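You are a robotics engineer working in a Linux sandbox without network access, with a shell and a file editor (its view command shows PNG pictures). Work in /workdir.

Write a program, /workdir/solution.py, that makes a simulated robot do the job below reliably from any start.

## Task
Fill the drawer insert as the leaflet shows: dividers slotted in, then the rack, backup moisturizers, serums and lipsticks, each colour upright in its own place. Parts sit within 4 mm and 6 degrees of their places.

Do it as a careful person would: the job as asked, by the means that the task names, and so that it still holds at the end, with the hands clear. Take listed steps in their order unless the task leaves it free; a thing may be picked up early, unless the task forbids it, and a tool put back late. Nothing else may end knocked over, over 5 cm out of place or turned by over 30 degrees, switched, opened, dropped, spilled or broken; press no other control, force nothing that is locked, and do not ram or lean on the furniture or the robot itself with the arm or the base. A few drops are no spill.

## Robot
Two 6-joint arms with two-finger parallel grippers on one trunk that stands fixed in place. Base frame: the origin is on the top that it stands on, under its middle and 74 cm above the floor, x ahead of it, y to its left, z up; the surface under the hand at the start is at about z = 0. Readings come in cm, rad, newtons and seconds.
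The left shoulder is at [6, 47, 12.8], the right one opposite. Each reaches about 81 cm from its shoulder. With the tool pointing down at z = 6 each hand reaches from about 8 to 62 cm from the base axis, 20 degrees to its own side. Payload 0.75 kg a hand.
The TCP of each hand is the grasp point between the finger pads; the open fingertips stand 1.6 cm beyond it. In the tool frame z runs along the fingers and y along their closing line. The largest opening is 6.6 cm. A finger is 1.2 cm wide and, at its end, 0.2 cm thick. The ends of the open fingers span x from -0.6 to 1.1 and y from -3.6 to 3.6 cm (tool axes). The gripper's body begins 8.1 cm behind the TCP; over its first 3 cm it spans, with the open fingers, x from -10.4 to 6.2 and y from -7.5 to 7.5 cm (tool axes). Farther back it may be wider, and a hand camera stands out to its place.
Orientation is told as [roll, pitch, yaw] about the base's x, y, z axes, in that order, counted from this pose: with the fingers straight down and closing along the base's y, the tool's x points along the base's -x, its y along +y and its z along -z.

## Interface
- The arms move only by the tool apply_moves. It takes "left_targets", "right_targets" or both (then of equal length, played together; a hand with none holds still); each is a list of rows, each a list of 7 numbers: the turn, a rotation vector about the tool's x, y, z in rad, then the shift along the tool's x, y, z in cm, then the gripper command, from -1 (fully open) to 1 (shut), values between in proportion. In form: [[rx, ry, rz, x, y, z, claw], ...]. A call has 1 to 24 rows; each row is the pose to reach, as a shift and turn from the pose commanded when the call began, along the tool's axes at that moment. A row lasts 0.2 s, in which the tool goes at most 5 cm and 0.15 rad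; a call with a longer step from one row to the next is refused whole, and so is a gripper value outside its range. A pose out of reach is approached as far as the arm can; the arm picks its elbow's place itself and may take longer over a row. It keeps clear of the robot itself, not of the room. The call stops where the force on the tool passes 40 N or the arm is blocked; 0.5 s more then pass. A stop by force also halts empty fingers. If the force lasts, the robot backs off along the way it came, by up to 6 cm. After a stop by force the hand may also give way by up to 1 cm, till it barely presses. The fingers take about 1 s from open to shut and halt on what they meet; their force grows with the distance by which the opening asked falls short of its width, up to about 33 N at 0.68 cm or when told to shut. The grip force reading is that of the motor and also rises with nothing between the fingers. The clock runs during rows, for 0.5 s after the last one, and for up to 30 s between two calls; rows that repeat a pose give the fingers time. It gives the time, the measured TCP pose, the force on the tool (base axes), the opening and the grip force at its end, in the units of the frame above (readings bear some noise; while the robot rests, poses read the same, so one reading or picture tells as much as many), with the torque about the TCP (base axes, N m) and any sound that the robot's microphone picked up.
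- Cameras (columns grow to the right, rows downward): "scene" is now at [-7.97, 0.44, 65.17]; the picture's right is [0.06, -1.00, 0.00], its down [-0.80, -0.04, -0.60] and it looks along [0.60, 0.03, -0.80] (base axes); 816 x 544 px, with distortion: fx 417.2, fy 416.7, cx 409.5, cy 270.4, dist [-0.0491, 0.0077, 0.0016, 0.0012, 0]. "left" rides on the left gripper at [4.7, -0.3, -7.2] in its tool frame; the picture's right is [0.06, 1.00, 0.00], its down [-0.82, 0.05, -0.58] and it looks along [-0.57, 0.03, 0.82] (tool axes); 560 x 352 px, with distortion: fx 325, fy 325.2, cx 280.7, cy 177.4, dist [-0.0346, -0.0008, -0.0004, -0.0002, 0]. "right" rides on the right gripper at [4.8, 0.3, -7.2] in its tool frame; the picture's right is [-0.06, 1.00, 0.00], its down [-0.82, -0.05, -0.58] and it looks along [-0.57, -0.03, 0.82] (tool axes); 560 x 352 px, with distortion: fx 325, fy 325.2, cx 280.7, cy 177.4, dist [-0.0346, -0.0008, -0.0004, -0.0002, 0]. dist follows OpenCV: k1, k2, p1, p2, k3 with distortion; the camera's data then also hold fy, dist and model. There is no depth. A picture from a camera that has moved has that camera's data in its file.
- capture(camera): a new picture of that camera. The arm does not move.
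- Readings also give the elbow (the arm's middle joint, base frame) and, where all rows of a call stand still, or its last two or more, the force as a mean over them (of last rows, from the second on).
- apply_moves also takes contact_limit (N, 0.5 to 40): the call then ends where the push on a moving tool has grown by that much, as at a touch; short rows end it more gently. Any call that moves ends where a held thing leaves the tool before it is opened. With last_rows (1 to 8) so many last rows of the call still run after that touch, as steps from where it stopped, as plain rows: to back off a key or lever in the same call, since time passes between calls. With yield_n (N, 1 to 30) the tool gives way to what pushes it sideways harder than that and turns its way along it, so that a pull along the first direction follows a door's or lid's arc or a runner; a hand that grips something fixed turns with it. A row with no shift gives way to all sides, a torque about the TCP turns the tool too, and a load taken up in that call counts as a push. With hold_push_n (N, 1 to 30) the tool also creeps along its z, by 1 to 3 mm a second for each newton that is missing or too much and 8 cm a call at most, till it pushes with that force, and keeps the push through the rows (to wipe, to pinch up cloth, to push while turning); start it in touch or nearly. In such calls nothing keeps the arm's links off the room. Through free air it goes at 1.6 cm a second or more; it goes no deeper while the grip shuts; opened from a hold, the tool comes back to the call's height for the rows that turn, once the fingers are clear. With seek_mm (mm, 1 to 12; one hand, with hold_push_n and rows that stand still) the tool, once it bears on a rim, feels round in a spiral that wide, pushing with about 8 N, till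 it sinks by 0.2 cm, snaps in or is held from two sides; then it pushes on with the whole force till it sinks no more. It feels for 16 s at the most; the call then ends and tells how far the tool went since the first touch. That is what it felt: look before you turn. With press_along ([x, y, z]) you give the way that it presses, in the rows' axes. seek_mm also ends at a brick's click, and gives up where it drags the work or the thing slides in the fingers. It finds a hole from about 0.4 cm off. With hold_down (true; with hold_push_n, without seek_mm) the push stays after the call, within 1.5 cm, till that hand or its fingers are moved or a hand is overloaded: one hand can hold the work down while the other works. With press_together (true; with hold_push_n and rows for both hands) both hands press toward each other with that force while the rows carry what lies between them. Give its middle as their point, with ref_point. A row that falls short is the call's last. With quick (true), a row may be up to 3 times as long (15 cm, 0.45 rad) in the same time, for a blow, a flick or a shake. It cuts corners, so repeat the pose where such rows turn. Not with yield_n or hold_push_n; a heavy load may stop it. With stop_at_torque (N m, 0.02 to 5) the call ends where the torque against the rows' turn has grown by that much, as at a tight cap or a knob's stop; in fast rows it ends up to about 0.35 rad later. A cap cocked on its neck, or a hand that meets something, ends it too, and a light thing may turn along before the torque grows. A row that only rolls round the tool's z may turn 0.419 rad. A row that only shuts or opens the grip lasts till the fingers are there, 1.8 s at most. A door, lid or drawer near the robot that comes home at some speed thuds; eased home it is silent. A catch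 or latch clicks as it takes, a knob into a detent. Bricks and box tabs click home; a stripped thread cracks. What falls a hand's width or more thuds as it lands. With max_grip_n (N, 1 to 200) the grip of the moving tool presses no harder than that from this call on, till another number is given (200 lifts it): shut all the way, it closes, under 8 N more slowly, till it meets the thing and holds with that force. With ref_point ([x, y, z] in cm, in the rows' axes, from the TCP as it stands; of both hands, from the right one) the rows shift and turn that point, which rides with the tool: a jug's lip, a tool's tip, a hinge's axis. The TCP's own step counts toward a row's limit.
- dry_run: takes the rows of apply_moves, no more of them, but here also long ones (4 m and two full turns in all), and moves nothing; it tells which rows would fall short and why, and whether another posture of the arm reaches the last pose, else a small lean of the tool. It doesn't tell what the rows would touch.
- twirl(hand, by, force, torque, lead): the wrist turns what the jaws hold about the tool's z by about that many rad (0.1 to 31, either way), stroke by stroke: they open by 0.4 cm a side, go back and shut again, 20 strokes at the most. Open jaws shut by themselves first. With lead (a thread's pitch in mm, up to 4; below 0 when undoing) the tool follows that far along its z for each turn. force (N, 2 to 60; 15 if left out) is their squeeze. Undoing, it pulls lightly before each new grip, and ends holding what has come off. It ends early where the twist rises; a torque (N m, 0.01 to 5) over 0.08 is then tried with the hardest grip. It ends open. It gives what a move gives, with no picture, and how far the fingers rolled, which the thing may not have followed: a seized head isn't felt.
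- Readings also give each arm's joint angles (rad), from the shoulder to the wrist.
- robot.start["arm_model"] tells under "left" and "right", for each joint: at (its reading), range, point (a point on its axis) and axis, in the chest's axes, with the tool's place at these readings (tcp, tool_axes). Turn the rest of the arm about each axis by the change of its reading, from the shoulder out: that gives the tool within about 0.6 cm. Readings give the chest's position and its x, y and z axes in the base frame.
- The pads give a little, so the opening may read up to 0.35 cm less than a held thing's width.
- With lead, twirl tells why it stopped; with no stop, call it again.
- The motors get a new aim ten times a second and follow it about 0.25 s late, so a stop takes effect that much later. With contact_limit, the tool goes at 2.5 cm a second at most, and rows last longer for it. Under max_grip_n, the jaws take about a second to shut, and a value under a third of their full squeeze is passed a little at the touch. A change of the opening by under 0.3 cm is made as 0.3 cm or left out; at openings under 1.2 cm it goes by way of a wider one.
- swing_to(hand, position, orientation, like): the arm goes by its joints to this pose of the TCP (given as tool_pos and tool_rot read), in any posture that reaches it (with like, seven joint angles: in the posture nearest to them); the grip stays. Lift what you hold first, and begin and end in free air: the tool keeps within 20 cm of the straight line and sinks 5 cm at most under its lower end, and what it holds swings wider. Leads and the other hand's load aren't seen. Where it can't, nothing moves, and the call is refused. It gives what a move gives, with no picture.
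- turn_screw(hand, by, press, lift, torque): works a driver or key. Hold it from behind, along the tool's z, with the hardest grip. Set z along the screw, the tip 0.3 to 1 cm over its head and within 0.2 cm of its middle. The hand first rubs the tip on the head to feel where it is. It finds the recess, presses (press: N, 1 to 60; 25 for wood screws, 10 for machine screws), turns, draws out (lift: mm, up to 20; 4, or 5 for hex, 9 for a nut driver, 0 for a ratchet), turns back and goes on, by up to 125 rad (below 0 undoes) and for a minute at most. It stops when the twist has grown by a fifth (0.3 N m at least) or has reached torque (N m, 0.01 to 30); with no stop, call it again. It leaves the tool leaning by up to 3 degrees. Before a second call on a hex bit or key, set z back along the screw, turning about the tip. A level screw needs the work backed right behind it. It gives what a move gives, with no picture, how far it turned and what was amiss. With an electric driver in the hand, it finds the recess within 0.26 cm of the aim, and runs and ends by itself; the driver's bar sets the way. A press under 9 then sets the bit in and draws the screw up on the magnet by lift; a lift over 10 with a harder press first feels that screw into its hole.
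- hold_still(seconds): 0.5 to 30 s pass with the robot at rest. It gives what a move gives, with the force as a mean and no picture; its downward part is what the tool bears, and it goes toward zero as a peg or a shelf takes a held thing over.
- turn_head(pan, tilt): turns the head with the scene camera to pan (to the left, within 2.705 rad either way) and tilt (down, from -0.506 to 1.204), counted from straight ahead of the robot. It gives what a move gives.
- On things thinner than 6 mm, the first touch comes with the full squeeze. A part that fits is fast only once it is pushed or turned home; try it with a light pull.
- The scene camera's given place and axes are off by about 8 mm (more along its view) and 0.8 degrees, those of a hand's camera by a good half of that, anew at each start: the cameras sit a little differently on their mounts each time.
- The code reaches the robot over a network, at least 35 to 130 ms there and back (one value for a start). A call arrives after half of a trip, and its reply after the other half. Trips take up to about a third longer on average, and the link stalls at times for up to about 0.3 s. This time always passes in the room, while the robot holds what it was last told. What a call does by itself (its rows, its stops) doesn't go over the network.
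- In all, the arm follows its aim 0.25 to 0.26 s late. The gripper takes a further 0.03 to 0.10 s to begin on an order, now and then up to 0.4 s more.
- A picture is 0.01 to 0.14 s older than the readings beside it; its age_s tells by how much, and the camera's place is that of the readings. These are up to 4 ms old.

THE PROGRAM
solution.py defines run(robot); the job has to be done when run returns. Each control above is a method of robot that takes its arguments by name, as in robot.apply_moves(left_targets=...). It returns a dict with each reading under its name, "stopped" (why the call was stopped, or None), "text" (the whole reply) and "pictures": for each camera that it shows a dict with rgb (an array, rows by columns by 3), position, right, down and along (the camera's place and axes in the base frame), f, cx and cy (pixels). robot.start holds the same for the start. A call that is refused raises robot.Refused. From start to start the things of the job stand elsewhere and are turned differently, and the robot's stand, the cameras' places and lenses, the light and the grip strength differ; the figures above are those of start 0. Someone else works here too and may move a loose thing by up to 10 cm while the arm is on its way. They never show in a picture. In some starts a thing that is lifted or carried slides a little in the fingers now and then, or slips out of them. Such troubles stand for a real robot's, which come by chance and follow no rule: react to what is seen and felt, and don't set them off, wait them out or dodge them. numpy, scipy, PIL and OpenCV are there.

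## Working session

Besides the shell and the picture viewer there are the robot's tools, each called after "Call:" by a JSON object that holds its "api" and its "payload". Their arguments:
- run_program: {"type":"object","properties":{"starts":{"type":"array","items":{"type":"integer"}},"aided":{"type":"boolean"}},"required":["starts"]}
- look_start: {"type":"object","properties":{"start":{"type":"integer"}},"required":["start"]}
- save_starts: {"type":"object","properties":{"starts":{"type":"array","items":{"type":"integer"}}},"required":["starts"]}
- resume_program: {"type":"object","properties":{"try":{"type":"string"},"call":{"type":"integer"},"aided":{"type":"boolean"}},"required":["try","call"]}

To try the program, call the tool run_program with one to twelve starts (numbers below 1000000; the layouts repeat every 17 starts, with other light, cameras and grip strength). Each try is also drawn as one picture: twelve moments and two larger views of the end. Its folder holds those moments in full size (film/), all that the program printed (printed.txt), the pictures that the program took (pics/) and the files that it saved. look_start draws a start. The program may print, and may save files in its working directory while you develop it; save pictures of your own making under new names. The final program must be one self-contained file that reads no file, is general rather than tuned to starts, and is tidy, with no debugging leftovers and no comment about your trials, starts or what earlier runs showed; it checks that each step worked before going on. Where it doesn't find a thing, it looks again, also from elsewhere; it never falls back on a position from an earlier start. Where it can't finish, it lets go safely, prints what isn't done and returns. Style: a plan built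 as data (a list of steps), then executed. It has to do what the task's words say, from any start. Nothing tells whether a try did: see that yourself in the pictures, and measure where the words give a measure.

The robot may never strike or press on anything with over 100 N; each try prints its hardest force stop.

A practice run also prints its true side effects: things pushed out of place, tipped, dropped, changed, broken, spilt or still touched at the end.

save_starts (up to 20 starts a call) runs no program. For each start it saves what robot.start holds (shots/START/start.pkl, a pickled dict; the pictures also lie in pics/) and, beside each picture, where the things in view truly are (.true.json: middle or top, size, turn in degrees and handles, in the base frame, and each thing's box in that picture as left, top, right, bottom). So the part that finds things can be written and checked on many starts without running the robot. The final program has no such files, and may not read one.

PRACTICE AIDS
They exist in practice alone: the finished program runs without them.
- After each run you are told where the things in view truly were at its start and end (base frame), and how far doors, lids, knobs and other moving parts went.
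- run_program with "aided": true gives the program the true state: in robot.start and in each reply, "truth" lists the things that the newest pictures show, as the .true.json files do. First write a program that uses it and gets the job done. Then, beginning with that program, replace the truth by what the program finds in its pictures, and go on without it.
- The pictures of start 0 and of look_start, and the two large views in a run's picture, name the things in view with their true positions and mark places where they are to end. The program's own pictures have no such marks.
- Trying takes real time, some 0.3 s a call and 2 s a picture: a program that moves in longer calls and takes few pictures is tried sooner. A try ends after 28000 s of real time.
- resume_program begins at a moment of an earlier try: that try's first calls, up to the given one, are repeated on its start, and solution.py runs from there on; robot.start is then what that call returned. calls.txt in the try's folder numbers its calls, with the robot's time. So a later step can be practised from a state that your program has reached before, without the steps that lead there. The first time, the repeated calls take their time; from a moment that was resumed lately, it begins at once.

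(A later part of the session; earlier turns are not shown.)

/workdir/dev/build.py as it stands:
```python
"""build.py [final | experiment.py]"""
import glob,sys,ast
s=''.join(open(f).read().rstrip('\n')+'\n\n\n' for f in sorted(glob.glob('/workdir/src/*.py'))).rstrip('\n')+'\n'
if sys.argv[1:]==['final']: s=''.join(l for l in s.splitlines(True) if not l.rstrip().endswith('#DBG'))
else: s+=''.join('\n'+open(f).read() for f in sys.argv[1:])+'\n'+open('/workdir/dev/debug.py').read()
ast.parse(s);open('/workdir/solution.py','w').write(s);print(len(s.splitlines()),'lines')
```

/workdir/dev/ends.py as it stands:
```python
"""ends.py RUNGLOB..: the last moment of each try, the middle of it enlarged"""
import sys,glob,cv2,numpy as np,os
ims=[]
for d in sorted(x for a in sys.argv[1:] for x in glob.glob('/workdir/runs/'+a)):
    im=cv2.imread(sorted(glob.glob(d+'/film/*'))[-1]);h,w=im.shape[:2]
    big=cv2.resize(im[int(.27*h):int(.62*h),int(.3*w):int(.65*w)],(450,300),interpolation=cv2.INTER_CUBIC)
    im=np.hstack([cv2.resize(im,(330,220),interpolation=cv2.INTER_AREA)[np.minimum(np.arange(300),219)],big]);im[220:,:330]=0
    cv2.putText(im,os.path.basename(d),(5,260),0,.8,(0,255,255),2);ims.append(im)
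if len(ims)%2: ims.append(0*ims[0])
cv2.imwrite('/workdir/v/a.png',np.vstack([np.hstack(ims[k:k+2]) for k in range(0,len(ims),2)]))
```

```bash
cd /workdir; export OMP_NUM_THREADS=1; python3 dev/build.py final; python3 dev/unused.py; wc solution.py; sed -n 1,400p solution.py
```

```text
2788 lines
const _ 164
const _ 165
arg back_off world 2597
long lines []
  2788  16152 134534 solution.py
from collections import namedtuple
from functools import cache
from itertools import chain, islice, product

import cv2
import numpy as np
from scipy.linalg import block_diag
from scipy.spatial import cKDTree
from scipy.spatial.transform import Rotation

# ----------------------------------------------------------------------------
# Poses (4 x 4 matrices, cm and rad)
# ----------------------------------------------------------------------------

UP = np.array([0.0, 0.0, 1.0])
TOOL_DOWN = np.diag([-1.0, 1.0, -1.0])


def rot_x(a):
    c, s = np.cos(a), np.sin(a)
    return np.array([[1.0, 0, 0], [0, c, -s], [0, s, c]])


def rot_y(a):
    c, s = np.cos(a), np.sin(a)
    return np.array([[c, 0, s], [0, 1.0, 0], [-s, 0, c]])


def rot_z(a):
    c, s = np.cos(a), np.sin(a)
    return np.array([[c, -s, 0], [s, c, 0], [0, 0, 1.0]])


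def rot_exp(w):
    return cv2.Rodrigues(np.array(w, float))[0]


def rot_log(R):
    return Rotation.from_matrix(R).as_rotvec()


def pose(p=(0, 0, 0), R=None):
    T = np.eye(4)
    T[:3, 3] = p
    if R is not None:
        T[:3, :3] = R
    return T


def inverse(T):
    return pose(-T[:3, :3].T @ T[:3, 3], T[:3, :3].T)


def squared(T):
    """The pose with its axes made square to each other."""
    u, _, vt = np.linalg.svd(T[:3, :3])
    return pose(T[:3, 3], u @ vt)


def apply(T, points):
    return np.asarray(points, float) @ T[:3, :3].T + T[:3, 3]


def shifted(T, d):
    return pose(T[:3, 3] + d, T[:3, :3])


def nudged(T, d):
    """T shifted by d[:3] and turned about its origin by d[3:], both in the outer axes."""
    return pose(T[:3, 3] + d[:3], rot_exp(d[3:]) @ T[:3, :3])


def offset(T, base):
    """The nudge that takes base to T."""
    return np.r_[T[:3, 3] - base[:3, 3], rot_log(T[:3, :3] @ base[:3, :3].T)]


def lever(r):
    """Carries a nudge over to a point that lies r from the first one."""
    M = np.eye(6)
    M[:3, 3:] = [[0, r[2], -r[1]], [-r[2], 0, r[0]], [r[1], -r[0], 0]]
    return M


def unit(v):
    v = np.asarray(v, float)
    return v / np.maximum(np.linalg.norm(v, axis=-1, keepdims=True), 1e-12)


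def norm(v):
    return float(np.linalg.norm(v))


def wrap(a):
    return (a + np.pi) % (2 * np.pi) - np.pi


def heading(v):
    return float(np.arctan2(v[1], v[0]))


def angle_between(a, b):
    return float(np.arccos(np.clip(unit(a) @ unit(b), -1, 1)))


def turn_onto(a, b):
    """The shortest rotation that takes direction a to direction b."""
    axis = np.cross(a, b)
    if norm(axis) < 1e-9:
        axis = np.cross(a, [0.6, 0.8, 0.1])
    return rot_exp(unit(axis) * angle_between(a, b))


def spread(shift, turn):
    """A covariance of a nudge from its standard deviations."""
    return np.diag(np.r_[np.ones(3) * shift, np.ones(3) * turn] ** 2)


# ----------------------------------------------------------------------------
# What the things look like
# ----------------------------------------------------------------------------


TO_TONES = np.float32([[1 / 3, 1 / 2, 1], [1 / 3, 1 / 2, -1], [1 / 3, -1, 0]])


def tones(rgb):
    """Log brightness, yellowness and redness: their differences don't depend on the light."""
    return np.log(np.asarray(rgb, np.float32) + 12) @ TO_TONES


# The three tones of each material next to the grey mat, and how far they stray.
COLOURS = {
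    'unknown': ((0.1, 0.05, 0.03), (0.8, 0.3, 0.25)),
    'table': ((0.35, 0.19, 0.14), (0.18, 0.05, 0.04)),
    'mat': ((0.03, 0.0, 0.0), (0.2, 0.035, 0.025)),
    'wood': ((0.33, 0.31, 0.15), (0.15, 0.05, 0.03)),
    'groove': ((-0.3, 0.4, 0.18), (0.4, 0.12, 0.06)),
    'label': ((-0.25, -0.07, -0.16), (0.2, 0.08, 0.07)),
    'divider': ((0.6, -0.04, -0.02), (0.2, 0.05, 0.03)),
    'holder': ((-0.2, 0.26, 0.15), (0.25, 0.07, 0.05)),
    'rack': ((0.58, -0.01, -0.005), (0.17, 0.04, 0.03)),
    'hole': ((-0.1, 0.01, 0.0), (0.45, 0.06, 0.04)),
    'robot': ((-0.7, -0.06, -0.03), (0.35, 0.07, 0.04)),
    'stand': ((-0.4, -0.15, -0.07), (0.45, 0.13, 0.07)),
    'gold': ((0.2, 0.3, 0.1), (0.3, 0.2, 0.2)),
    'steel': ((0.2, 0.04, 0.02), (0.3, 0.1, 0.07)),
    'rubber': ((0.7, -0.04, -0.02), (0.18, 0.05, 0.04)),
    'white jar': ((0.68, -0.04, -0.02), (0.2, 0.04, 0.03)),
    'blue jar': ((-0.12, -0.58, -0.41), (0.22, 0.16, 0.13)),
    'pink jar': ((0.42, 0.02, 0.27), (0.2, 0.05, 0.06)),
    'green jar': ((-0.02, 0.06, -0.41), (0.22, 0.07, 0.11)),
    'brown serum': ((-0.25, 0.42, 0.34), (0.22, 0.14, 0.09)),
    'black serum': ((-0.42, -0.03, 0.0), (0.26, 0.045, 0.03)),
    'yellow serum': ((0.1, 0.92, 0.17), (0.22, 0.22, 0.06)),
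    'teal serum': ((0.05, -0.3, -0.5), (0.24, 0.13, 0.2)),
    'red lipstick': ((-0.1, 0.37, 0.78), (0.22, 0.12, 0.22)),
    'pink lipstick': ((0.4, -0.01, 0.41), (0.22, 0.07, 0.11)),
    'orange lipstick': ((0.1, 0.75, 0.52), (0.22, 0.2, 0.09)),
    'purple lipstick': ((-0.1, -0.42, 0.31), (0.24, 0.13, 0.1)),
    'black lipstick': ((-0.45, -0.02, 0.0), (0.27, 0.06, 0.04)),
}
MATERIAL = {name: k for k, name in enumerate(COLOURS)}
TONES = np.array([c for c, _ in COLOURS.values()])
TONE_SPREADS = np.array([s for _, s in COLOURS.values()])
TONE_NOISE = np.array([0.025, 0.03, 0.025])
SIDE_SHADE = 0.3
DROP_SHADE = 0.15


def block(material, x, y, z, x_end=None, y_end=None):
    """A box from its ranges. It tapers where other ranges are given for the end of its z range."""
    ends = [(z[0], x, y), (z[1], x_end or x, y_end or y)]
    ends.sort(key=lambda end: end[0])
    corners = [[[(a, b, level) for b in sorted(ys)] for a in sorted(xs)] for level, xs, ys in ends]
    return np.array(corners, float), MATERIAL[material]


def cone(material, z, radius, end_radius=None, x=0.0, y=0.0):
    """A cylinder or cone along z."""
    return np.array([x, y, z[0], z[1], radius, end_radius or radius], float), MATERIAL[material]


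class Shape:
    """A solid made of blocks and cones."""

    GRAIN = 0.12

    def __init__(self, *solids):
        blocks, cones = ([s for s in solids if s[0].ndim == n] for n in (4, 1))
        self.corners = np.array([s[0] for s in blocks]).reshape(-1, 2, 2, 2, 3)
        self.cones = np.array([s[0] for s in cones]).reshape(-1, 6)
        self.block_materials, self.cone_materials = (np.array([s[1] for s in group], int) for group in (blocks, cones))
        self.planes = np.array([self._faces(c) for c in self.corners]).reshape(-1, 6, 4)
        points = list(self.corners.reshape(-1, 3))
        for x, y, z0, z1, r0, r1 in self.cones:
            points += [(x - r0, y - r0, z0), (x + r0, y + r0, z0), (x - r1, y - r1, z1), (x + r1, y + r1, z1)]
        self.low, self.high = np.min(points, 0), np.max(points, 0)
        self.middle, self.radius = (self.low + self.high) / 2, norm(self.high - self.low) / 2
        self._fixed, self._skins = None, {}

    @staticmethod
    def _faces(corners):
        planes = []
        for axis in range(3):
            for side in (0, 1):
                face = np.take(corners, side, axis)
                normal = unit(np.cross(face[1, 1] - face[0, 0], face[1, 0] - face[0, 1]))
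                normal *= np.sign(normal @ (face.mean((0, 1)) - corners.mean((0, 1, 2))))
                planes.append(np.r_[normal, normal @ face[0, 0]])
        return planes

    def _line(self, a, b):
        count = max(1, int(round(norm(b - a) / self.GRAIN)))
        t = (np.arange(count)[:, None] + 0.5) / count
        return a + t * (b - a), np.tile((b - a) / count, (count, 1))

    def _sharp_edges(self):
        for corners in self.corners:
            for axis in range(3):
                for a, b in zip(*np.moveaxis(corners, axis, 0).reshape(2, 4, 3)):
                    if norm(b - a) > 0.25:
                        yield self._line(a, b)
        for x, y, z, r in dict.fromkeys((x, y, z, r) for x, y, *zr in self.cones for z, r in zip(zr[:2], zr[2:])):
            count = max(6, int(2 * np.pi * r / self.GRAIN))
            a = np.arange(count) * 2 * np.pi / count
            yield (np.c_[x + r * np.cos(a), y + r * np.sin(a), z + 0 * a],
                   np.c_[-np.sin(a), np.cos(a), 0 * a] * 2 * np.pi * r / count)

    def outline(self, eye):
        """Points on all edges and on the flanks as seen from eye, and the step along each."""
        if self._fixed is None:
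            self._fixed = tuple(np.concatenate(x) for x in zip(*self._sharp_edges()))
        parts = [self._fixed]
        for x, y, z0, z1, r0, r1 in self.cones:
            level = (r0 + (r1 - r0) * (eye[2] - z0) / (z1 - z0)) / max(np.hypot(eye[0] - x, eye[1] - y), 1e-6)
            if abs(level) < 1 and z1 - z0 > 0.1:
                for a in heading(eye - [x, y, 0]) + np.array([1, -1]) * np.arccos(level):
                    out = np.array([np.cos(a), np.sin(a), 0])
                    parts.append(self._line([x, y, z0] + out * (r0 + 0.004), [x, y, z1] + out * (r1 + 0.004)))
        return tuple(np.concatenate(x) for x in zip(*parts))

    def skin(self, spacing):
        """Points all over the surface."""
        if spacing not in self._skins:
            self._skins[spacing] = self._cover(spacing)
        return self._skins[spacing]

    def _cover(self, spacing):
        def steps(length):
            return np.linspace(0, 1, int(np.ceil(length / spacing)) + 1)

        points = []
        for corners in self.corners:
            grid = corners
            for axis in range(3):
                a, b = np.moveaxis(grid, axis, 0)
                t = steps(np.linalg.norm(b - a, axis=-1).max())[:, None, None, None]
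                grid = np.moveaxis(a + t * (b - a), 0, axis)
            outside = np.ones(grid.shape[:3], bool)
            outside[1:-1, 1:-1, 1:-1] = False
            points.append(grid[outside])
        for x, y, z0, z1, r0, r1 in self.cones:
            rings = [(z0 + t * (z1 - z0), r0 + t * (r1 - r0)) for t in steps(z1 - z0)]
            rings += [(z, t * r) for z, r in ((z0, r0), (z1, r1)) for t in steps(r)[:-1]]
            for z, r in rings:
                a = steps(2 * np.pi * r) * 2 * np.pi
                points.append(np.c_[x + r * np.cos(a), y + r * np.sin(a), z + 0 * a])
        return np.concatenate(points)

    def filling(self, count, random):
        """Points spread through the solids, half of them on their tops, and their materials."""
        points, volumes = [], []
        for corners in self.corners:
            grid = np.repeat(corners[None], count, 0)
            for most in (2, 1, 1):
                share = np.minimum(random.random((count,) + (1,) * (grid.ndim - 2)) * most, 1)
                grid = grid[:, 0] + share * (grid[:, 1] - grid[:, 0])
            points.append(grid)
            volumes.append(np.prod(np.ptp(corners.reshape(-1, 3), axis=0)))
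        for x, y, z0, z1, r0, r1 in self.cones:
            share, a = np.minimum(random.random(count) * 2, 1), random.random(count) * 2 * np.pi
            r = (r0 + share * (r1 - r0)) * np.sqrt(random.random(count))
            points.append(np.c_[x + r * np.cos(a), y + r * np.sin(a), z0 + share * (z1 - z0)])
            volumes.append(np.pi * r0 * r1 * (z1 - z0))
        solid = np.searchsorted(np.cumsum(volumes) / np.sum(volumes), np.arange(1, count + 1) * 0.618034 % 1)
        return np.array(points)[solid, np.arange(count)], np.r_[self.block_materials, self.cone_materials][solid]

    def _hit_blocks(self, origin, rays):
        normals = self.planes[..., :3]
        closing = (rays @ normals.reshape(-1, 3).T).reshape(len(rays), -1, 6)
        closing[np.abs(closing) < 1e-9] = 1e-9
        t = (self.planes[..., 3] - normals @ origin) / closing
        entries = np.where(closing < 0, t, -np.inf)
        enter, leave = entries.max(2), np.where(closing > 0, t, np.inf).min(2)
        enter = np.where((enter <= leave) & (enter > 0), enter, np.inf)
        rows, first = np.arange(len(rays)), enter.argmin(1)
        return enter[rows, first], self.block_materials[first], normals[first, entries[rows, first].argmax(1)]

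    def _hit_cones(self, origin, rays):
        cx, cy, z0, z1, r0, r1 = self.cones.T
        slope = (r1 - r0) / (z1 - z0)
        ox, oy, r = origin[0] - cx, origin[1] - cy, r0 + slope * (origin[2] - z0)
        dx, dy, dz = (rays[:, k, None] for k in range(3))
        dz = np.where(np.abs(dz) < 1e-9, 1e-9, dz)
        a = dx * dx + dy * dy - (slope * dz) ** 2
        a = np.where(np.abs(a) < 1e-12, 1e-12, a)
        b = ox * dx + oy * dy - r * slope * dz
        disc = b * b - a * (ox * ox + oy * oy - r * r)
        side = (-b - np.sqrt(np.maximum(disc, 0))) / a
        z = origin[2] + side * dz
        side = np.where((disc > 0) & (side > 0) & (z >= z0) & (z <= z1), side, np.inf)
        cap = (np.where(dz < 0, z1, z0) - origin[2]) / dz
        inside = (ox + cap * dx) ** 2 + (oy + cap * dy) ** 2 <= np.where(dz < 0, r1, r0) ** 2
        cap = np.where(inside & (cap > 0), cap, np.inf)
        enter = np.minimum(side, cap)
        rows, first = np.arange(len(rays)), enter.argmin(1)
        depth = enter[rows, first]
        at = origin + rays * np.where(np.isfinite(depth), depth, 0)[:, None]
        outward = unit(np.c_[unit(at[:, :2] - self.cones[first, :2]), -slope[first]])
        on_cap = cap[rows, first] < side[rows, first]
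        return depth, self.cone_materials[first], np.where(on_cap[:, None], UP * -np.sign(dz), outward)

    def hits(self, origin, rays):
        """Distance, material and surface normal where the rays meet the blocks, and the cones."""
        if len(self.corners):
            yield self._hit_blocks(origin, rays)
        if len(self.cones):
            yield self._hit_cones(origin, rays)


Placed = namedtuple('Placed', 'shape T')


def cast(scene, origin, rays):
    """What the rays meet first in a list of placed shapes: distance, material, normal and index."""
    n = len(rays)
    depth, material = np.full(n, np.inf), np.full(n, MATERIAL['unknown'])
    normal, owner = np.tile(UP, (n, 1)), np.full(n, -1)
    for index, (shape, T) in enumerate(scene):
        R = T[:3, :3]
        to_middle = apply(T, shape.middle) - origin
        near = np.flatnonzero(to_middle @ to_middle - (rays @ to_middle) ** 2 < shape.radius ** 2)
        if len(near):
            for t, kind, facing in shape.hits((origin - T[:3, 3]) @ R, rays[near] @ R):
                closer = t < depth[near]
                at = near[closer]
                depth[at], material[at], normal[at], owner[at] = t[closer], kind[closer], facing[closer] @ R.T, index
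    return depth, material, normal, owner


# Every part has its origin under its middle. The insert's x points to its back wall.
PAINT = 0.004
RIM, FLOOR, SEAT = 3.7, 0.8, 0.88
OUTER, INNER = (10.3, 14.9), (9.42, 14.0)
GROOVE_DEPTH, GROOVE_HALF = 0.41, 0.237
LONG_GROOVES, SHORT_GROOVES = (2.755, -3.24), (7.1, 0.0, -7.1)
DIVIDER_HALF, DIVIDER_HEIGHT, NOTCH_HALF = 0.21, 2.8, 0.26
LONG_HALF, SHORT_HALF, SHORT_NOTCHES = 14.33, 7.05, (-5.9, 0.1)
RACK_HALF, RACK_HEIGHT, HOLE_PITCH, HOLE_FLOOR = (13.8, 2.32), 4.1, 5.2, 1.33
MAT_HALF, MAT_HEIGHT = (16.3, 43.7), 0.9
HOLDER_HEIGHT, SLOT_HALF = 0.93, 0.3

Holder = namedtuple('Holder', 'holds length slots bars half')
HOLDERS = {'long holder': Holder('long divider', LONG_HALF, (1.72, -1.72), 10.6, 3.45),
           'short holder': Holder('short divider', SHORT_HALF, (3.5, 0.0, -3.5), 4.47, 5.25)}


def insert_shape():
    (X, Y), (x, y), tall, deep = OUTER, INNER, (0.07, RIM), (FLOOR, RIM + PAINT)
    solids = [block('wood', (-x, x), (-y, y), (0.07, FLOOR)), block('label', (-X - 0.03, -X), (-4.82, 4.82), (0.87, 2.96))]
    for s in (1, -1):
        solids += [block('wood', (s * x, s * X), (-Y, Y), tall), block('wood', (-X, X), (s * y, s * Y), tall)]
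        solids += [block('groove', (g - GROOVE_HALF, g + GROOVE_HALF), (s * (y - PAINT), s * (y + GROOVE_DEPTH)), deep)
                   for g in LONG_GROOVES]
    solids += [block('groove', (x - PAINT, x + GROOVE_DEPTH), (g - GROOVE_HALF, g + GROOVE_HALF), deep) for g in SHORT_GROOVES]
    return Shape(*solids)


def divider_shape(half, notches, notches_up):
    halves = [(0.0, DIVIDER_HEIGHT / 2), (DIVIDER_HEIGHT / 2, DIVIDER_HEIGHT)]
    whole, notched = halves if notches_up else halves[::-1]
    ends = [-half] + [x + s * NOTCH_HALF for x in sorted(notches) for s in (-1, 1)] + [half]
    across = (-DIVIDER_HALF, DIVIDER_HALF)
    return Shape(block('divider', (-half, half), across, whole),
                 *[block('divider', span, across, notched) for span in zip(ends[::2], ends[1::2])])


def rack_shape():
    (x, y), z = RACK_HALF, RACK_HEIGHT
    return Shape(block('rack', (-x, x), (-y, y), (0.0, z)),
                 *[cone('hole', (z - 0.05, z + 0.05), 1.13, x=k * HOLE_PITCH) for k in range(-2, 3)])


def jar_shape(paint):
    return Shape(cone(paint, (0.15, 3.0), 2.66), cone(paint, (3.0, 4.7), 2.7), cone(paint, (4.7, 4.8), 2.7, 2.6))


def serum_shape(paint):
    return Shape(cone(paint, (0.07, 5.1), 1.79), cone(paint, (5.1, 5.8), 1.79, 1.02), cone('steel', (5.8, 7.05), 1.02),
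```

Call:
{"api": "run_program", "payload": {"starts": [137,138,140,141,145,152]}}

```text
start 137: the program ran to its end; ended at 1887 s after 1144 calls; force stops 0; side effects: none; picture: runs/028_start137/film.png
truly, at the start (base frame, cm): drawer insert middle [39.7, 5.4, 2.8], turned -90.0 degrees; long divider middle [25.2, 5.4, 2.3], turned -90.0 degrees; long divider middle [21.8, 5.4, 2.3], turned -90.0 degrees; short divider middle [43.6, -14.1, 2.3], turned 0.0 degrees; short divider middle [43.6, -17.6, 2.3], turned 0.0 degrees; short divider middle [43.6, -21.1, 2.3], turned 0.0 degrees; backup moisturizer middle [37.9, 27.6, 3.3], turned -117.0 degrees; backup moisturizer middle [36.6, 46.6, 3.3], turned 123.0 degrees; backup moisturizer middle [37.7, 36.8, 3.3], turned -81.0 degrees; backup moisturizer middle [47.1, 27.4, 3.3], turned -63.0 degrees; face serum middle [24.1, 34.6, 5.4], turned -1.0 degrees; face serum middle [29.5, 25.4, 5.4], turned -83.0 degrees; face serum middle [46.4, 47.0, 5.4], turned -145.0 degrees; face serum middle [11.0, 23.6, 4.5], turned 17.0 degrees; lipstick rack middle [36.9, -34.4, 3.0], turned 0.0 degrees; lipstick middle [15.2, 9.5, 3.7], turned 80.0 degrees
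truly, at the end (base frame, cm): drawer insert middle [39.9, 5.3, 2.8], turned -90.0 degrees; long divider middle [36.7, 5.3, 3.2], turned -90.0 degrees; long divider middle [42.7, 5.3, 3.2], turned -90.0 degrees; short divider middle [42.6, 12.4, 3.2], turned 0.0 degrees; short divider middle [42.6, -1.8, 3.2], turned 0.0 degrees; short divider middle [42.6, 5.3, 3.2], turned 0.0 degrees; backup moisturizer middle [46.2, 16.1, 4.2], turned -131.0 degrees; backup moisturizer middle [46.3, 8.8, 4.2], turned 47.0 degrees; backup moisturizer middle [46.1, 1.8, 4.2], turned -111.0 degrees; backup moisturizer middle [46.2, -5.4, 4.2], turned -103.0 degrees; face serum middle [39.9, 15.9, 6.3], turned 31.0 degrees; face serum middle [39.6, 8.9, 6.3], turned -48.0 degrees; face serum middle [39.8, 1.6, 6.3], turned -148.0 degrees; face serum middle [39.7, -5.3, 6.3], turned 98.0 degrees; lipstick rack middle [32.9, 5.4, 3.9], turned 90.0 degrees; lipstick middle [32.9, 15.9, 6.9], turned 108.0 degrees
pink jar: not in sight where it was: black lipstick
black lipstick: neither hand can get at the black lipstick
The insert is filled.

start 138: the program ran to its end; ended at 1509 s after 1025 calls; force stops 0; side effects: none; picture: runs/028_start138/film.png
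truly, at the start (base frame, cm): drawer insert middle [39.0, 5.2, 2.8], turned -90.0 degrees; long divider middle [24.5, 5.2, 2.3], turned -90.0 degrees; long divider middle [21.1, 5.2, 2.3], turned -90.0 degrees; short divider middle [43.0, -14.2, 2.3], turned 0.0 degrees; short divider middle [43.0, -17.7, 2.3], turned 0.0 degrees; short divider middle [43.0, -21.2, 2.3], turned 0.0 degrees; backup moisturizer middle [22.7, 48.4, 3.3], turned 40.0 degrees; backup moisturizer middle [44.4, 48.2, 3.3], turned 39.0 degrees; backup moisturizer middle [40.7, 37.5, 3.3], turned 136.0 degrees; backup moisturizer middle [46.3, 27.3, 3.3], turned -63.0 degrees; face serum middle [29.5, 40.4, 5.4], turned -72.0 degrees; face serum middle [36.2, 26.0, 5.4], turned 116.0 degrees; face serum middle [35.0, 48.3, 5.4], turned -111.0 degrees; face serum middle [19.5, 39.3, 5.4], turned 33.0 degrees; lipstick rack middle [36.4, -34.6, 3.0], turned 0.0 degrees; lipstick middle [24.3, -26.3, 4.6], turned -51.0 degrees
truly, at the end (base frame, cm): drawer insert middle [39.2, 5.0, 2.8], turned -90.0 degrees; long divider middle [42.1, 5.1, 3.2], turned -90.0 degrees; long divider middle [36.1, 5.1, 3.2], turned -90.0 degrees; short divider middle [41.9, 12.1, 3.2], turned 0.0 degrees; short divider middle [41.9, 5.0, 3.2], turned 0.0 degrees; short divider middle [42.0, -2.0, 3.2], turned 0.0 degrees; backup moisturizer middle [45.5, 15.8, 4.2], turned 21.0 degrees; backup moisturizer middle [45.5, 8.6, 4.2], turned -67.0 degrees; backup moisturizer middle [45.6, 1.4, 4.2], turned 98.0 degrees; backup moisturizer middle [45.7, -5.6, 4.2], turned -96.0 degrees; face serum middle [39.1, 15.7, 6.3], turned -62.0 degrees; face serum middle [39.1, 8.7, 6.3], turned 165.0 degrees; face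 serum middle [39.0, 1.6, 6.3], turned 156.0 degrees; face serum middle [39.2, -5.7, 6.3], turned -147.0 degrees; lipstick rack middle [32.4, 5.1, 3.9], turned 90.0 degrees; lipstick middle [32.3, 15.6, 6.9], turned -67.0 degrees
The insert is filled.

start 140: the program ran to its end; ended at 1867 s after 1031 calls; force stops 0; side effects: none; picture: runs/028_start140/film.png
truly, at the start (base frame, cm): drawer insert middle [39.7, 0.4, 2.8], turned -90.0 degrees; long divider middle [25.2, 0.4, 2.3], turned -90.0 degrees; long divider middle [21.8, 0.4, 2.3], turned -90.0 degrees; short divider middle [43.6, -19.1, 2.3], turned 0.0 degrees; short divider middle [43.6, -22.6, 2.3], turned 0.0 degrees; short divider middle [43.6, -26.1, 2.3], turned 0.0 degrees; backup moisturizer middle [37.9, 22.6, 3.3], turned -117.0 degrees; backup moisturizer middle [28.6, 43.3, 3.3], turned -29.0 degrees; backup moisturizer middle [42.2, 43.6, 3.3], turned -145.0 degrees; backup moisturizer middle [47.1, 22.4, 3.3], turned -63.0 degrees; face serum middle [24.2, 36.2, 5.4], turned -77.0 degrees; face serum middle [29.3, 20.3, 5.4], turned 96.0 degrees; face serum middle [36.4, 31.9, 5.4], turned -48.0 degrees; face serum middle [23.2, 22.2, 5.4], turned 101.0 degrees; lipstick rack middle [36.9, -39.4, 3.0], turned 0.0 degrees; lipstick middle [16.8, -14.5, 3.7], turned -81.0 degrees
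truly, at the end (base frame, cm): drawer insert middle [39.9, 0.2, 2.8], turned -90.0 degrees; long divider middle [36.7, 0.3, 3.2], turned -90.0 degrees; long divider middle [42.6, 0.3, 3.2], turned -90.0 degrees; short divider middle [42.5, 0.3, 3.2], turned 0.0 degrees; short divider middle [42.5, -6.9, 3.2], turned 0.0 degrees; short divider middle [42.5, 7.3, 3.2], turned 0.0 degrees; backup moisturizer middle [46.1, 10.7, 4.2], turned -125.0 degrees; backup moisturizer middle [46.1, 3.7, 4.2], turned -105.0 degrees; backup moisturizer middle [46.1, -3.4, 4.2], turned 122.0 degrees; backup moisturizer middle [46.0, -10.5, 4.2], turned -110.0 degrees; face serum middle [39.9, 10.9, 6.3], turned -58.0 degrees; face serum middle [39.8, 3.6, 6.3], turned 99.0 degrees; face serum middle [39.7, -3.3, 6.3], turned -64.0 degrees; face serum middle [39.8, -10.4, 6.3], turned 55.0 degrees; lipstick rack middle [33.0, 0.4, 3.9], turned 90.0 degrees; lipstick middle [33.0, 10.8, 6.9], turned -38.0 degrees
short divider: the left arm was stopped: stopped in row 5 (left hand): the held thing left the tool; the commanded pose is now the measured one
short divider: not in sight where it was: short divider 1
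short divider: not in sight where it was: blue jar
short divider: not in sight where it was: short divider 1
teal serum: the left arm was stopped: stopped in row 5 (left hand): the held thing left the tool; the commanded pose is now the measured one
The insert is filled.

start 141: the program ran to its end; ended at 776 s after 430 calls; force stops 0; side effects: none; picture: runs/028_start141/film.png
truly, at the start (base frame, cm): drawer insert middle [39.7, 5.4, 2.8], turned -90.0 degrees; long divider middle [25.2, 5.4, 2.3], turned -90.0 degrees; long divider middle [21.8, 5.4, 2.3], turned -90.0 degrees; short divider middle [43.6, -14.1, 2.3], turned 0.0 degrees; short divider middle [43.6, -17.6, 2.3], turned 0.0 degrees; short divider middle [43.6, -21.1, 2.3], turned 0.0 degrees; backup moisturizer middle [28.7, 48.5, 3.3], turned 164.0 degrees; backup moisturizer middle [40.5, 37.5, 3.3], turned 23.0 degrees; backup moisturizer middle [20.5, 43.8, 3.3], turned 163.0 degrees; backup moisturizer middle [47.1, 27.4, 3.3], turned -63.0 degrees; face serum middle [28.9, 39.2, 5.4], turned -69.0 degrees; face serum middle [29.5, 25.4, 5.4], turned -83.0 degrees; face serum middle [39.0, 45.4, 5.4], turned 99.0 degrees; face serum middle [20.4, 29.7, 5.4], turned -85.0 degrees; lipstick rack middle [36.9, -34.4, 3.0], turned 0.0 degrees; lipstick middle [24.9, -26.5, 4.6], turned -141.0 degrees
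truly, at the end (base frame, cm): drawer insert middle [39.7, 5.4, 2.8], turned -90.0 degrees; long divider middle [25.2, 5.4, 2.3], turned -90.0 degrees; long divider middle [21.8, 5.4, 2.3], turned -90.0 degrees; short divider middle [43.6, -14.1, 2.3], turned 0.0 degrees; short divider middle [43.6, -17.6, 2.3], turned 0.0 degrees; short divider middle [43.6, -21.1, 2.3], turned 0.0 degrees; backup moisturizer middle [28.7, 48.5, 3.3], turned 164.0 degrees; backup moisturizer middle [40.5, 37.5, 3.3], turned 23.0 degrees; backup moisturizer middle [20.5, 43.8, 3.3], turned 163.0 degrees; backup moisturizer middle [47.1, 27.4, 3.3], turned -63.0 degrees; face serum middle [28.9, 39.2, 5.4], turned -69.0 degrees; face serum middle [29.5, 25.4, 5.4], turned -83.0 degrees; face serum middle [39.0, 45.4, 5.4], turned 99.0 degrees; face serum middle [20.4, 29.7, 5.4], turned -85.0 degrees; lipstick rack middle [36.9, -34.4, 3.0], turned 0.0 degrees; lipstick middle [24.9, -26.5, 4.6], turned -141.0 degrees
long divider: no long divider is to be seen
long divider: no long divider is to be seen
long divider: no long divider is to be seen
long divider: no long divider is to be seen
long divider: no long divider is to be seen
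long divider: no long divider is to be seen
Not done: long divider, long divider, short divider, short divider, short divider, rack, green jar, pink jar, blue jar, white jar, teal serum, yellow serum, black serum, brown serum, red lipstick, pink lipstick, orange lipstick, purple lipstick, black lipstick

start 145: the program ran to its end; ended at 1586 s after 908 calls; force stops 0; side effects: none; picture: runs/028_start145/film.png
truly, at the start (base frame, cm): drawer insert middle [39.7, 5.4, 2.8], turned -90.0 degrees; long divider middle [25.2, 5.4, 2.3], turned -90.0 degrees; long divider middle [21.8, 5.4, 2.3], turned -90.0 degrees; short divider middle [43.6, -14.1, 2.3], turned 0.0 degrees; short divider middle [43.6, -17.6, 2.3], turned 0.0 degrees; short divider middle [43.6, -21.1, 2.3], turned 0.0 degrees; backup moisturizer middle [37.9, 27.6, 3.3], turned -117.0 degrees; backup moisturizer middle [44.9, 40.1, 3.3], turned 79.0 degrees; backup moisturizer middle [45.3, 49.3, 3.3], turned -112.0 degrees; backup moisturizer middle [47.1, 27.4, 3.3], turned -63.0 degrees; face serum middle [21.5, 26.8, 5.4], turned 91.0 degrees; face serum middle [29.1, 26.6, 5.4], turned -102.0 degrees; face serum middle [37.2, 46.6, 5.4], turned -115.0 degrees; face serum middle [26.9, 43.7, 5.4], turned -11.0 degrees; lipstick rack middle [35.9, -38.0, 3.0], turned -166.0 degrees; lipstick middle [15.7, -7.6, 3.7], turned -6.0 degrees
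truly, at the end (base frame, cm): drawer insert middle [39.8, 5.3, 2.8], turned -90.0 degrees; long divider middle [36.7, 5.4, 3.2], turned -90.0 degrees; long divider middle [42.7, 5.4, 3.2], turned -90.0 degrees; short divider middle [42.6, 12.5, 3.2], turned -1.0 degrees; short divider middle [42.6, 5.3, 3.2], turned 0.0 degrees; short divider middle [42.6, -1.7, 3.2], turned 0.0 degrees; backup moisturizer middle [45.9, 16.0, 4.2], turned -134.0 degrees; backup moisturizer middle [46.1, 8.9, 4.2], turned 59.0 degrees; backup moisturizer middle [46.1, 1.6, 4.2], turned 162.0 degrees; backup moisturizer middle [46.0, -5.5, 4.2], turned -78.0 degrees; face serum middle [39.7, 16.0, 6.3], turned 137.0 degrees; face serum middle [39.8, 8.9, 6.3], turned -59.0 degrees; face serum middle [39.9, 1.7, 6.3], turned -150.0 degrees; face serum middle [39.8, -5.4, 6.3], turned -51.0 degrees; lipstick rack middle [33.0, 5.3, 3.9], turned -90.0 degrees; lipstick middle [33.0, 15.8, 6.9], turned 31.0 degrees
The insert is filled.

start 152: the program ran to its end; ended at 1711 s after 1202 calls; force stops 0; side effects: none; picture: runs/028_start152/film.png
truly, at the start (base frame, cm): drawer insert middle [39.7, 5.4, 2.8], turned -90.0 degrees; long divider middle [25.2, 5.4, 2.3], turned -90.0 degrees; long divider middle [21.8, 5.4, 2.3], turned -90.0 degrees; short divider middle [43.6, -14.1, 2.3], turned 0.0 degrees; short divider middle [43.6, -17.6, 2.3], turned 0.0 degrees; short divider middle [43.6, -21.1, 2.3], turned 0.0 degrees; backup moisturizer middle [36.0, 34.1, 3.3], turned 73.0 degrees; backup moisturizer middle [40.4, 46.5, 3.3], turned -173.0 degrees; backup moisturizer middle [46.5, 30.0, 3.3], turned 87.0 degrees; backup moisturizer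 middle [45.4, 37.1, 3.3], turned 83.0 degrees; face serum middle [19.9, 42.4, 5.4], turned 103.0 degrees; face serum middle [25.9, 26.0, 5.4], turned 0.0 degrees; face serum middle [21.0, 55.3, 1.8], turned 180.0 degrees; face serum middle [13.4, 29.0, 1.8], turned -92.0 degrees; lipstick rack middle [32.5, -38.1, 3.0], turned 3.0 degrees; lipstick middle [13.5, 0.2, 3.7], turned 119.0 degrees
truly, at the end (base frame, cm): drawer insert middle [39.8, 5.3, 2.8], turned -90.0 degrees; long divider middle [42.7, 5.3, 3.2], turned -90.0 degrees; long divider middle [36.7, 5.4, 3.2], turned -90.0 degrees; short divider middle [42.6, 12.4, 3.2], turned 0.0 degrees; short divider middle [42.6, 5.3, 3.2], turned 0.0 degrees; short divider middle [42.6, -1.7, 3.2], turned 0.0 degrees; backup moisturizer middle [46.1, 15.9, 4.2], turned 48.0 degrees; backup moisturizer middle [46.2, 8.9, 4.2], turned 106.0 degrees; backup moisturizer middle [46.1, 1.8, 4.2], turned 64.0 degrees; backup moisturizer middle [46.2, -5.2, 4.2], turned 80.0 degrees; face serum middle [39.7, 15.9, 6.3], turned 120.0 degrees; face serum middle [39.8, 8.8, 6.3], turned 46.0 degrees; face serum middle [39.7, 1.9, 6.3], turned 12.0 degrees; face serum middle [39.7, -5.3, 6.3], turned 117.0 degrees; lipstick rack middle [32.8, 5.4, 3.9], turned 90.0 degrees; lipstick middle [32.8, 15.9, 6.9], turned 170.0 degrees
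teal serum: the left arm has no room to get there
teal serum: the left arm has no room to get there
The insert is filled.
```

```bash
cd /workdir; export OMP_NUM_THREADS=1; python3 dev/ends.py "028_*"; ls runs/028_start141 runs/028_start141/pics | head -40; head -30 runs/028_start141/calls.txt
```

```text
runs/028_start141:
calls.txt
film
film.png
pics
printed.txt
solution.py

runs/028_start141/pics:
000_left.json
000_left.png
000_right.json
000_right.png
000_scene.json
000_scene.png
003_scene.json
003_scene.png
007_scene.json
007_scene.png
011_left.json
011_left.png
013_left.json
013_left.png
015_left.json
015_left.png
017_left.json
017_left.png
021_left.json
021_left.png
025_left.json
025_left.png
028_left.json
028_left.png
032_left.json
032_left.png
035_left.json
035_left.png
040_right.json
040_right.png
042_right.json
1 1.2 s turn_head
2 2.4 s hold_still
3 2.5 s capture
4 5.0 s apply_moves
5 8.2 s apply_moves
6 8.3 s capture
7 11.4 s dry_run
8 14.1 s apply_moves
9 14.2 s capture
10 15.5 s apply_moves
11 15.6 s capture
12 17.0 s apply_moves
13 17.1 s capture
14 18.9 s apply_moves
15 19.0 s capture
16 23.8 s dry_run
17 26.2 s apply_moves
18 26.3 s capture
19 27.0 s dry_run
20 30.4 s apply_moves
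21 30.6 s capture
22 31.2 s dry_run
23 32.6 s apply_moves
24 32.8 s capture
25 33.0 s dry_run
26 36.6 s apply_moves
27 36.7 s capture
28 37.0 s dry_run
29 40.4 s apply_moves
30 40.5 s capture
```

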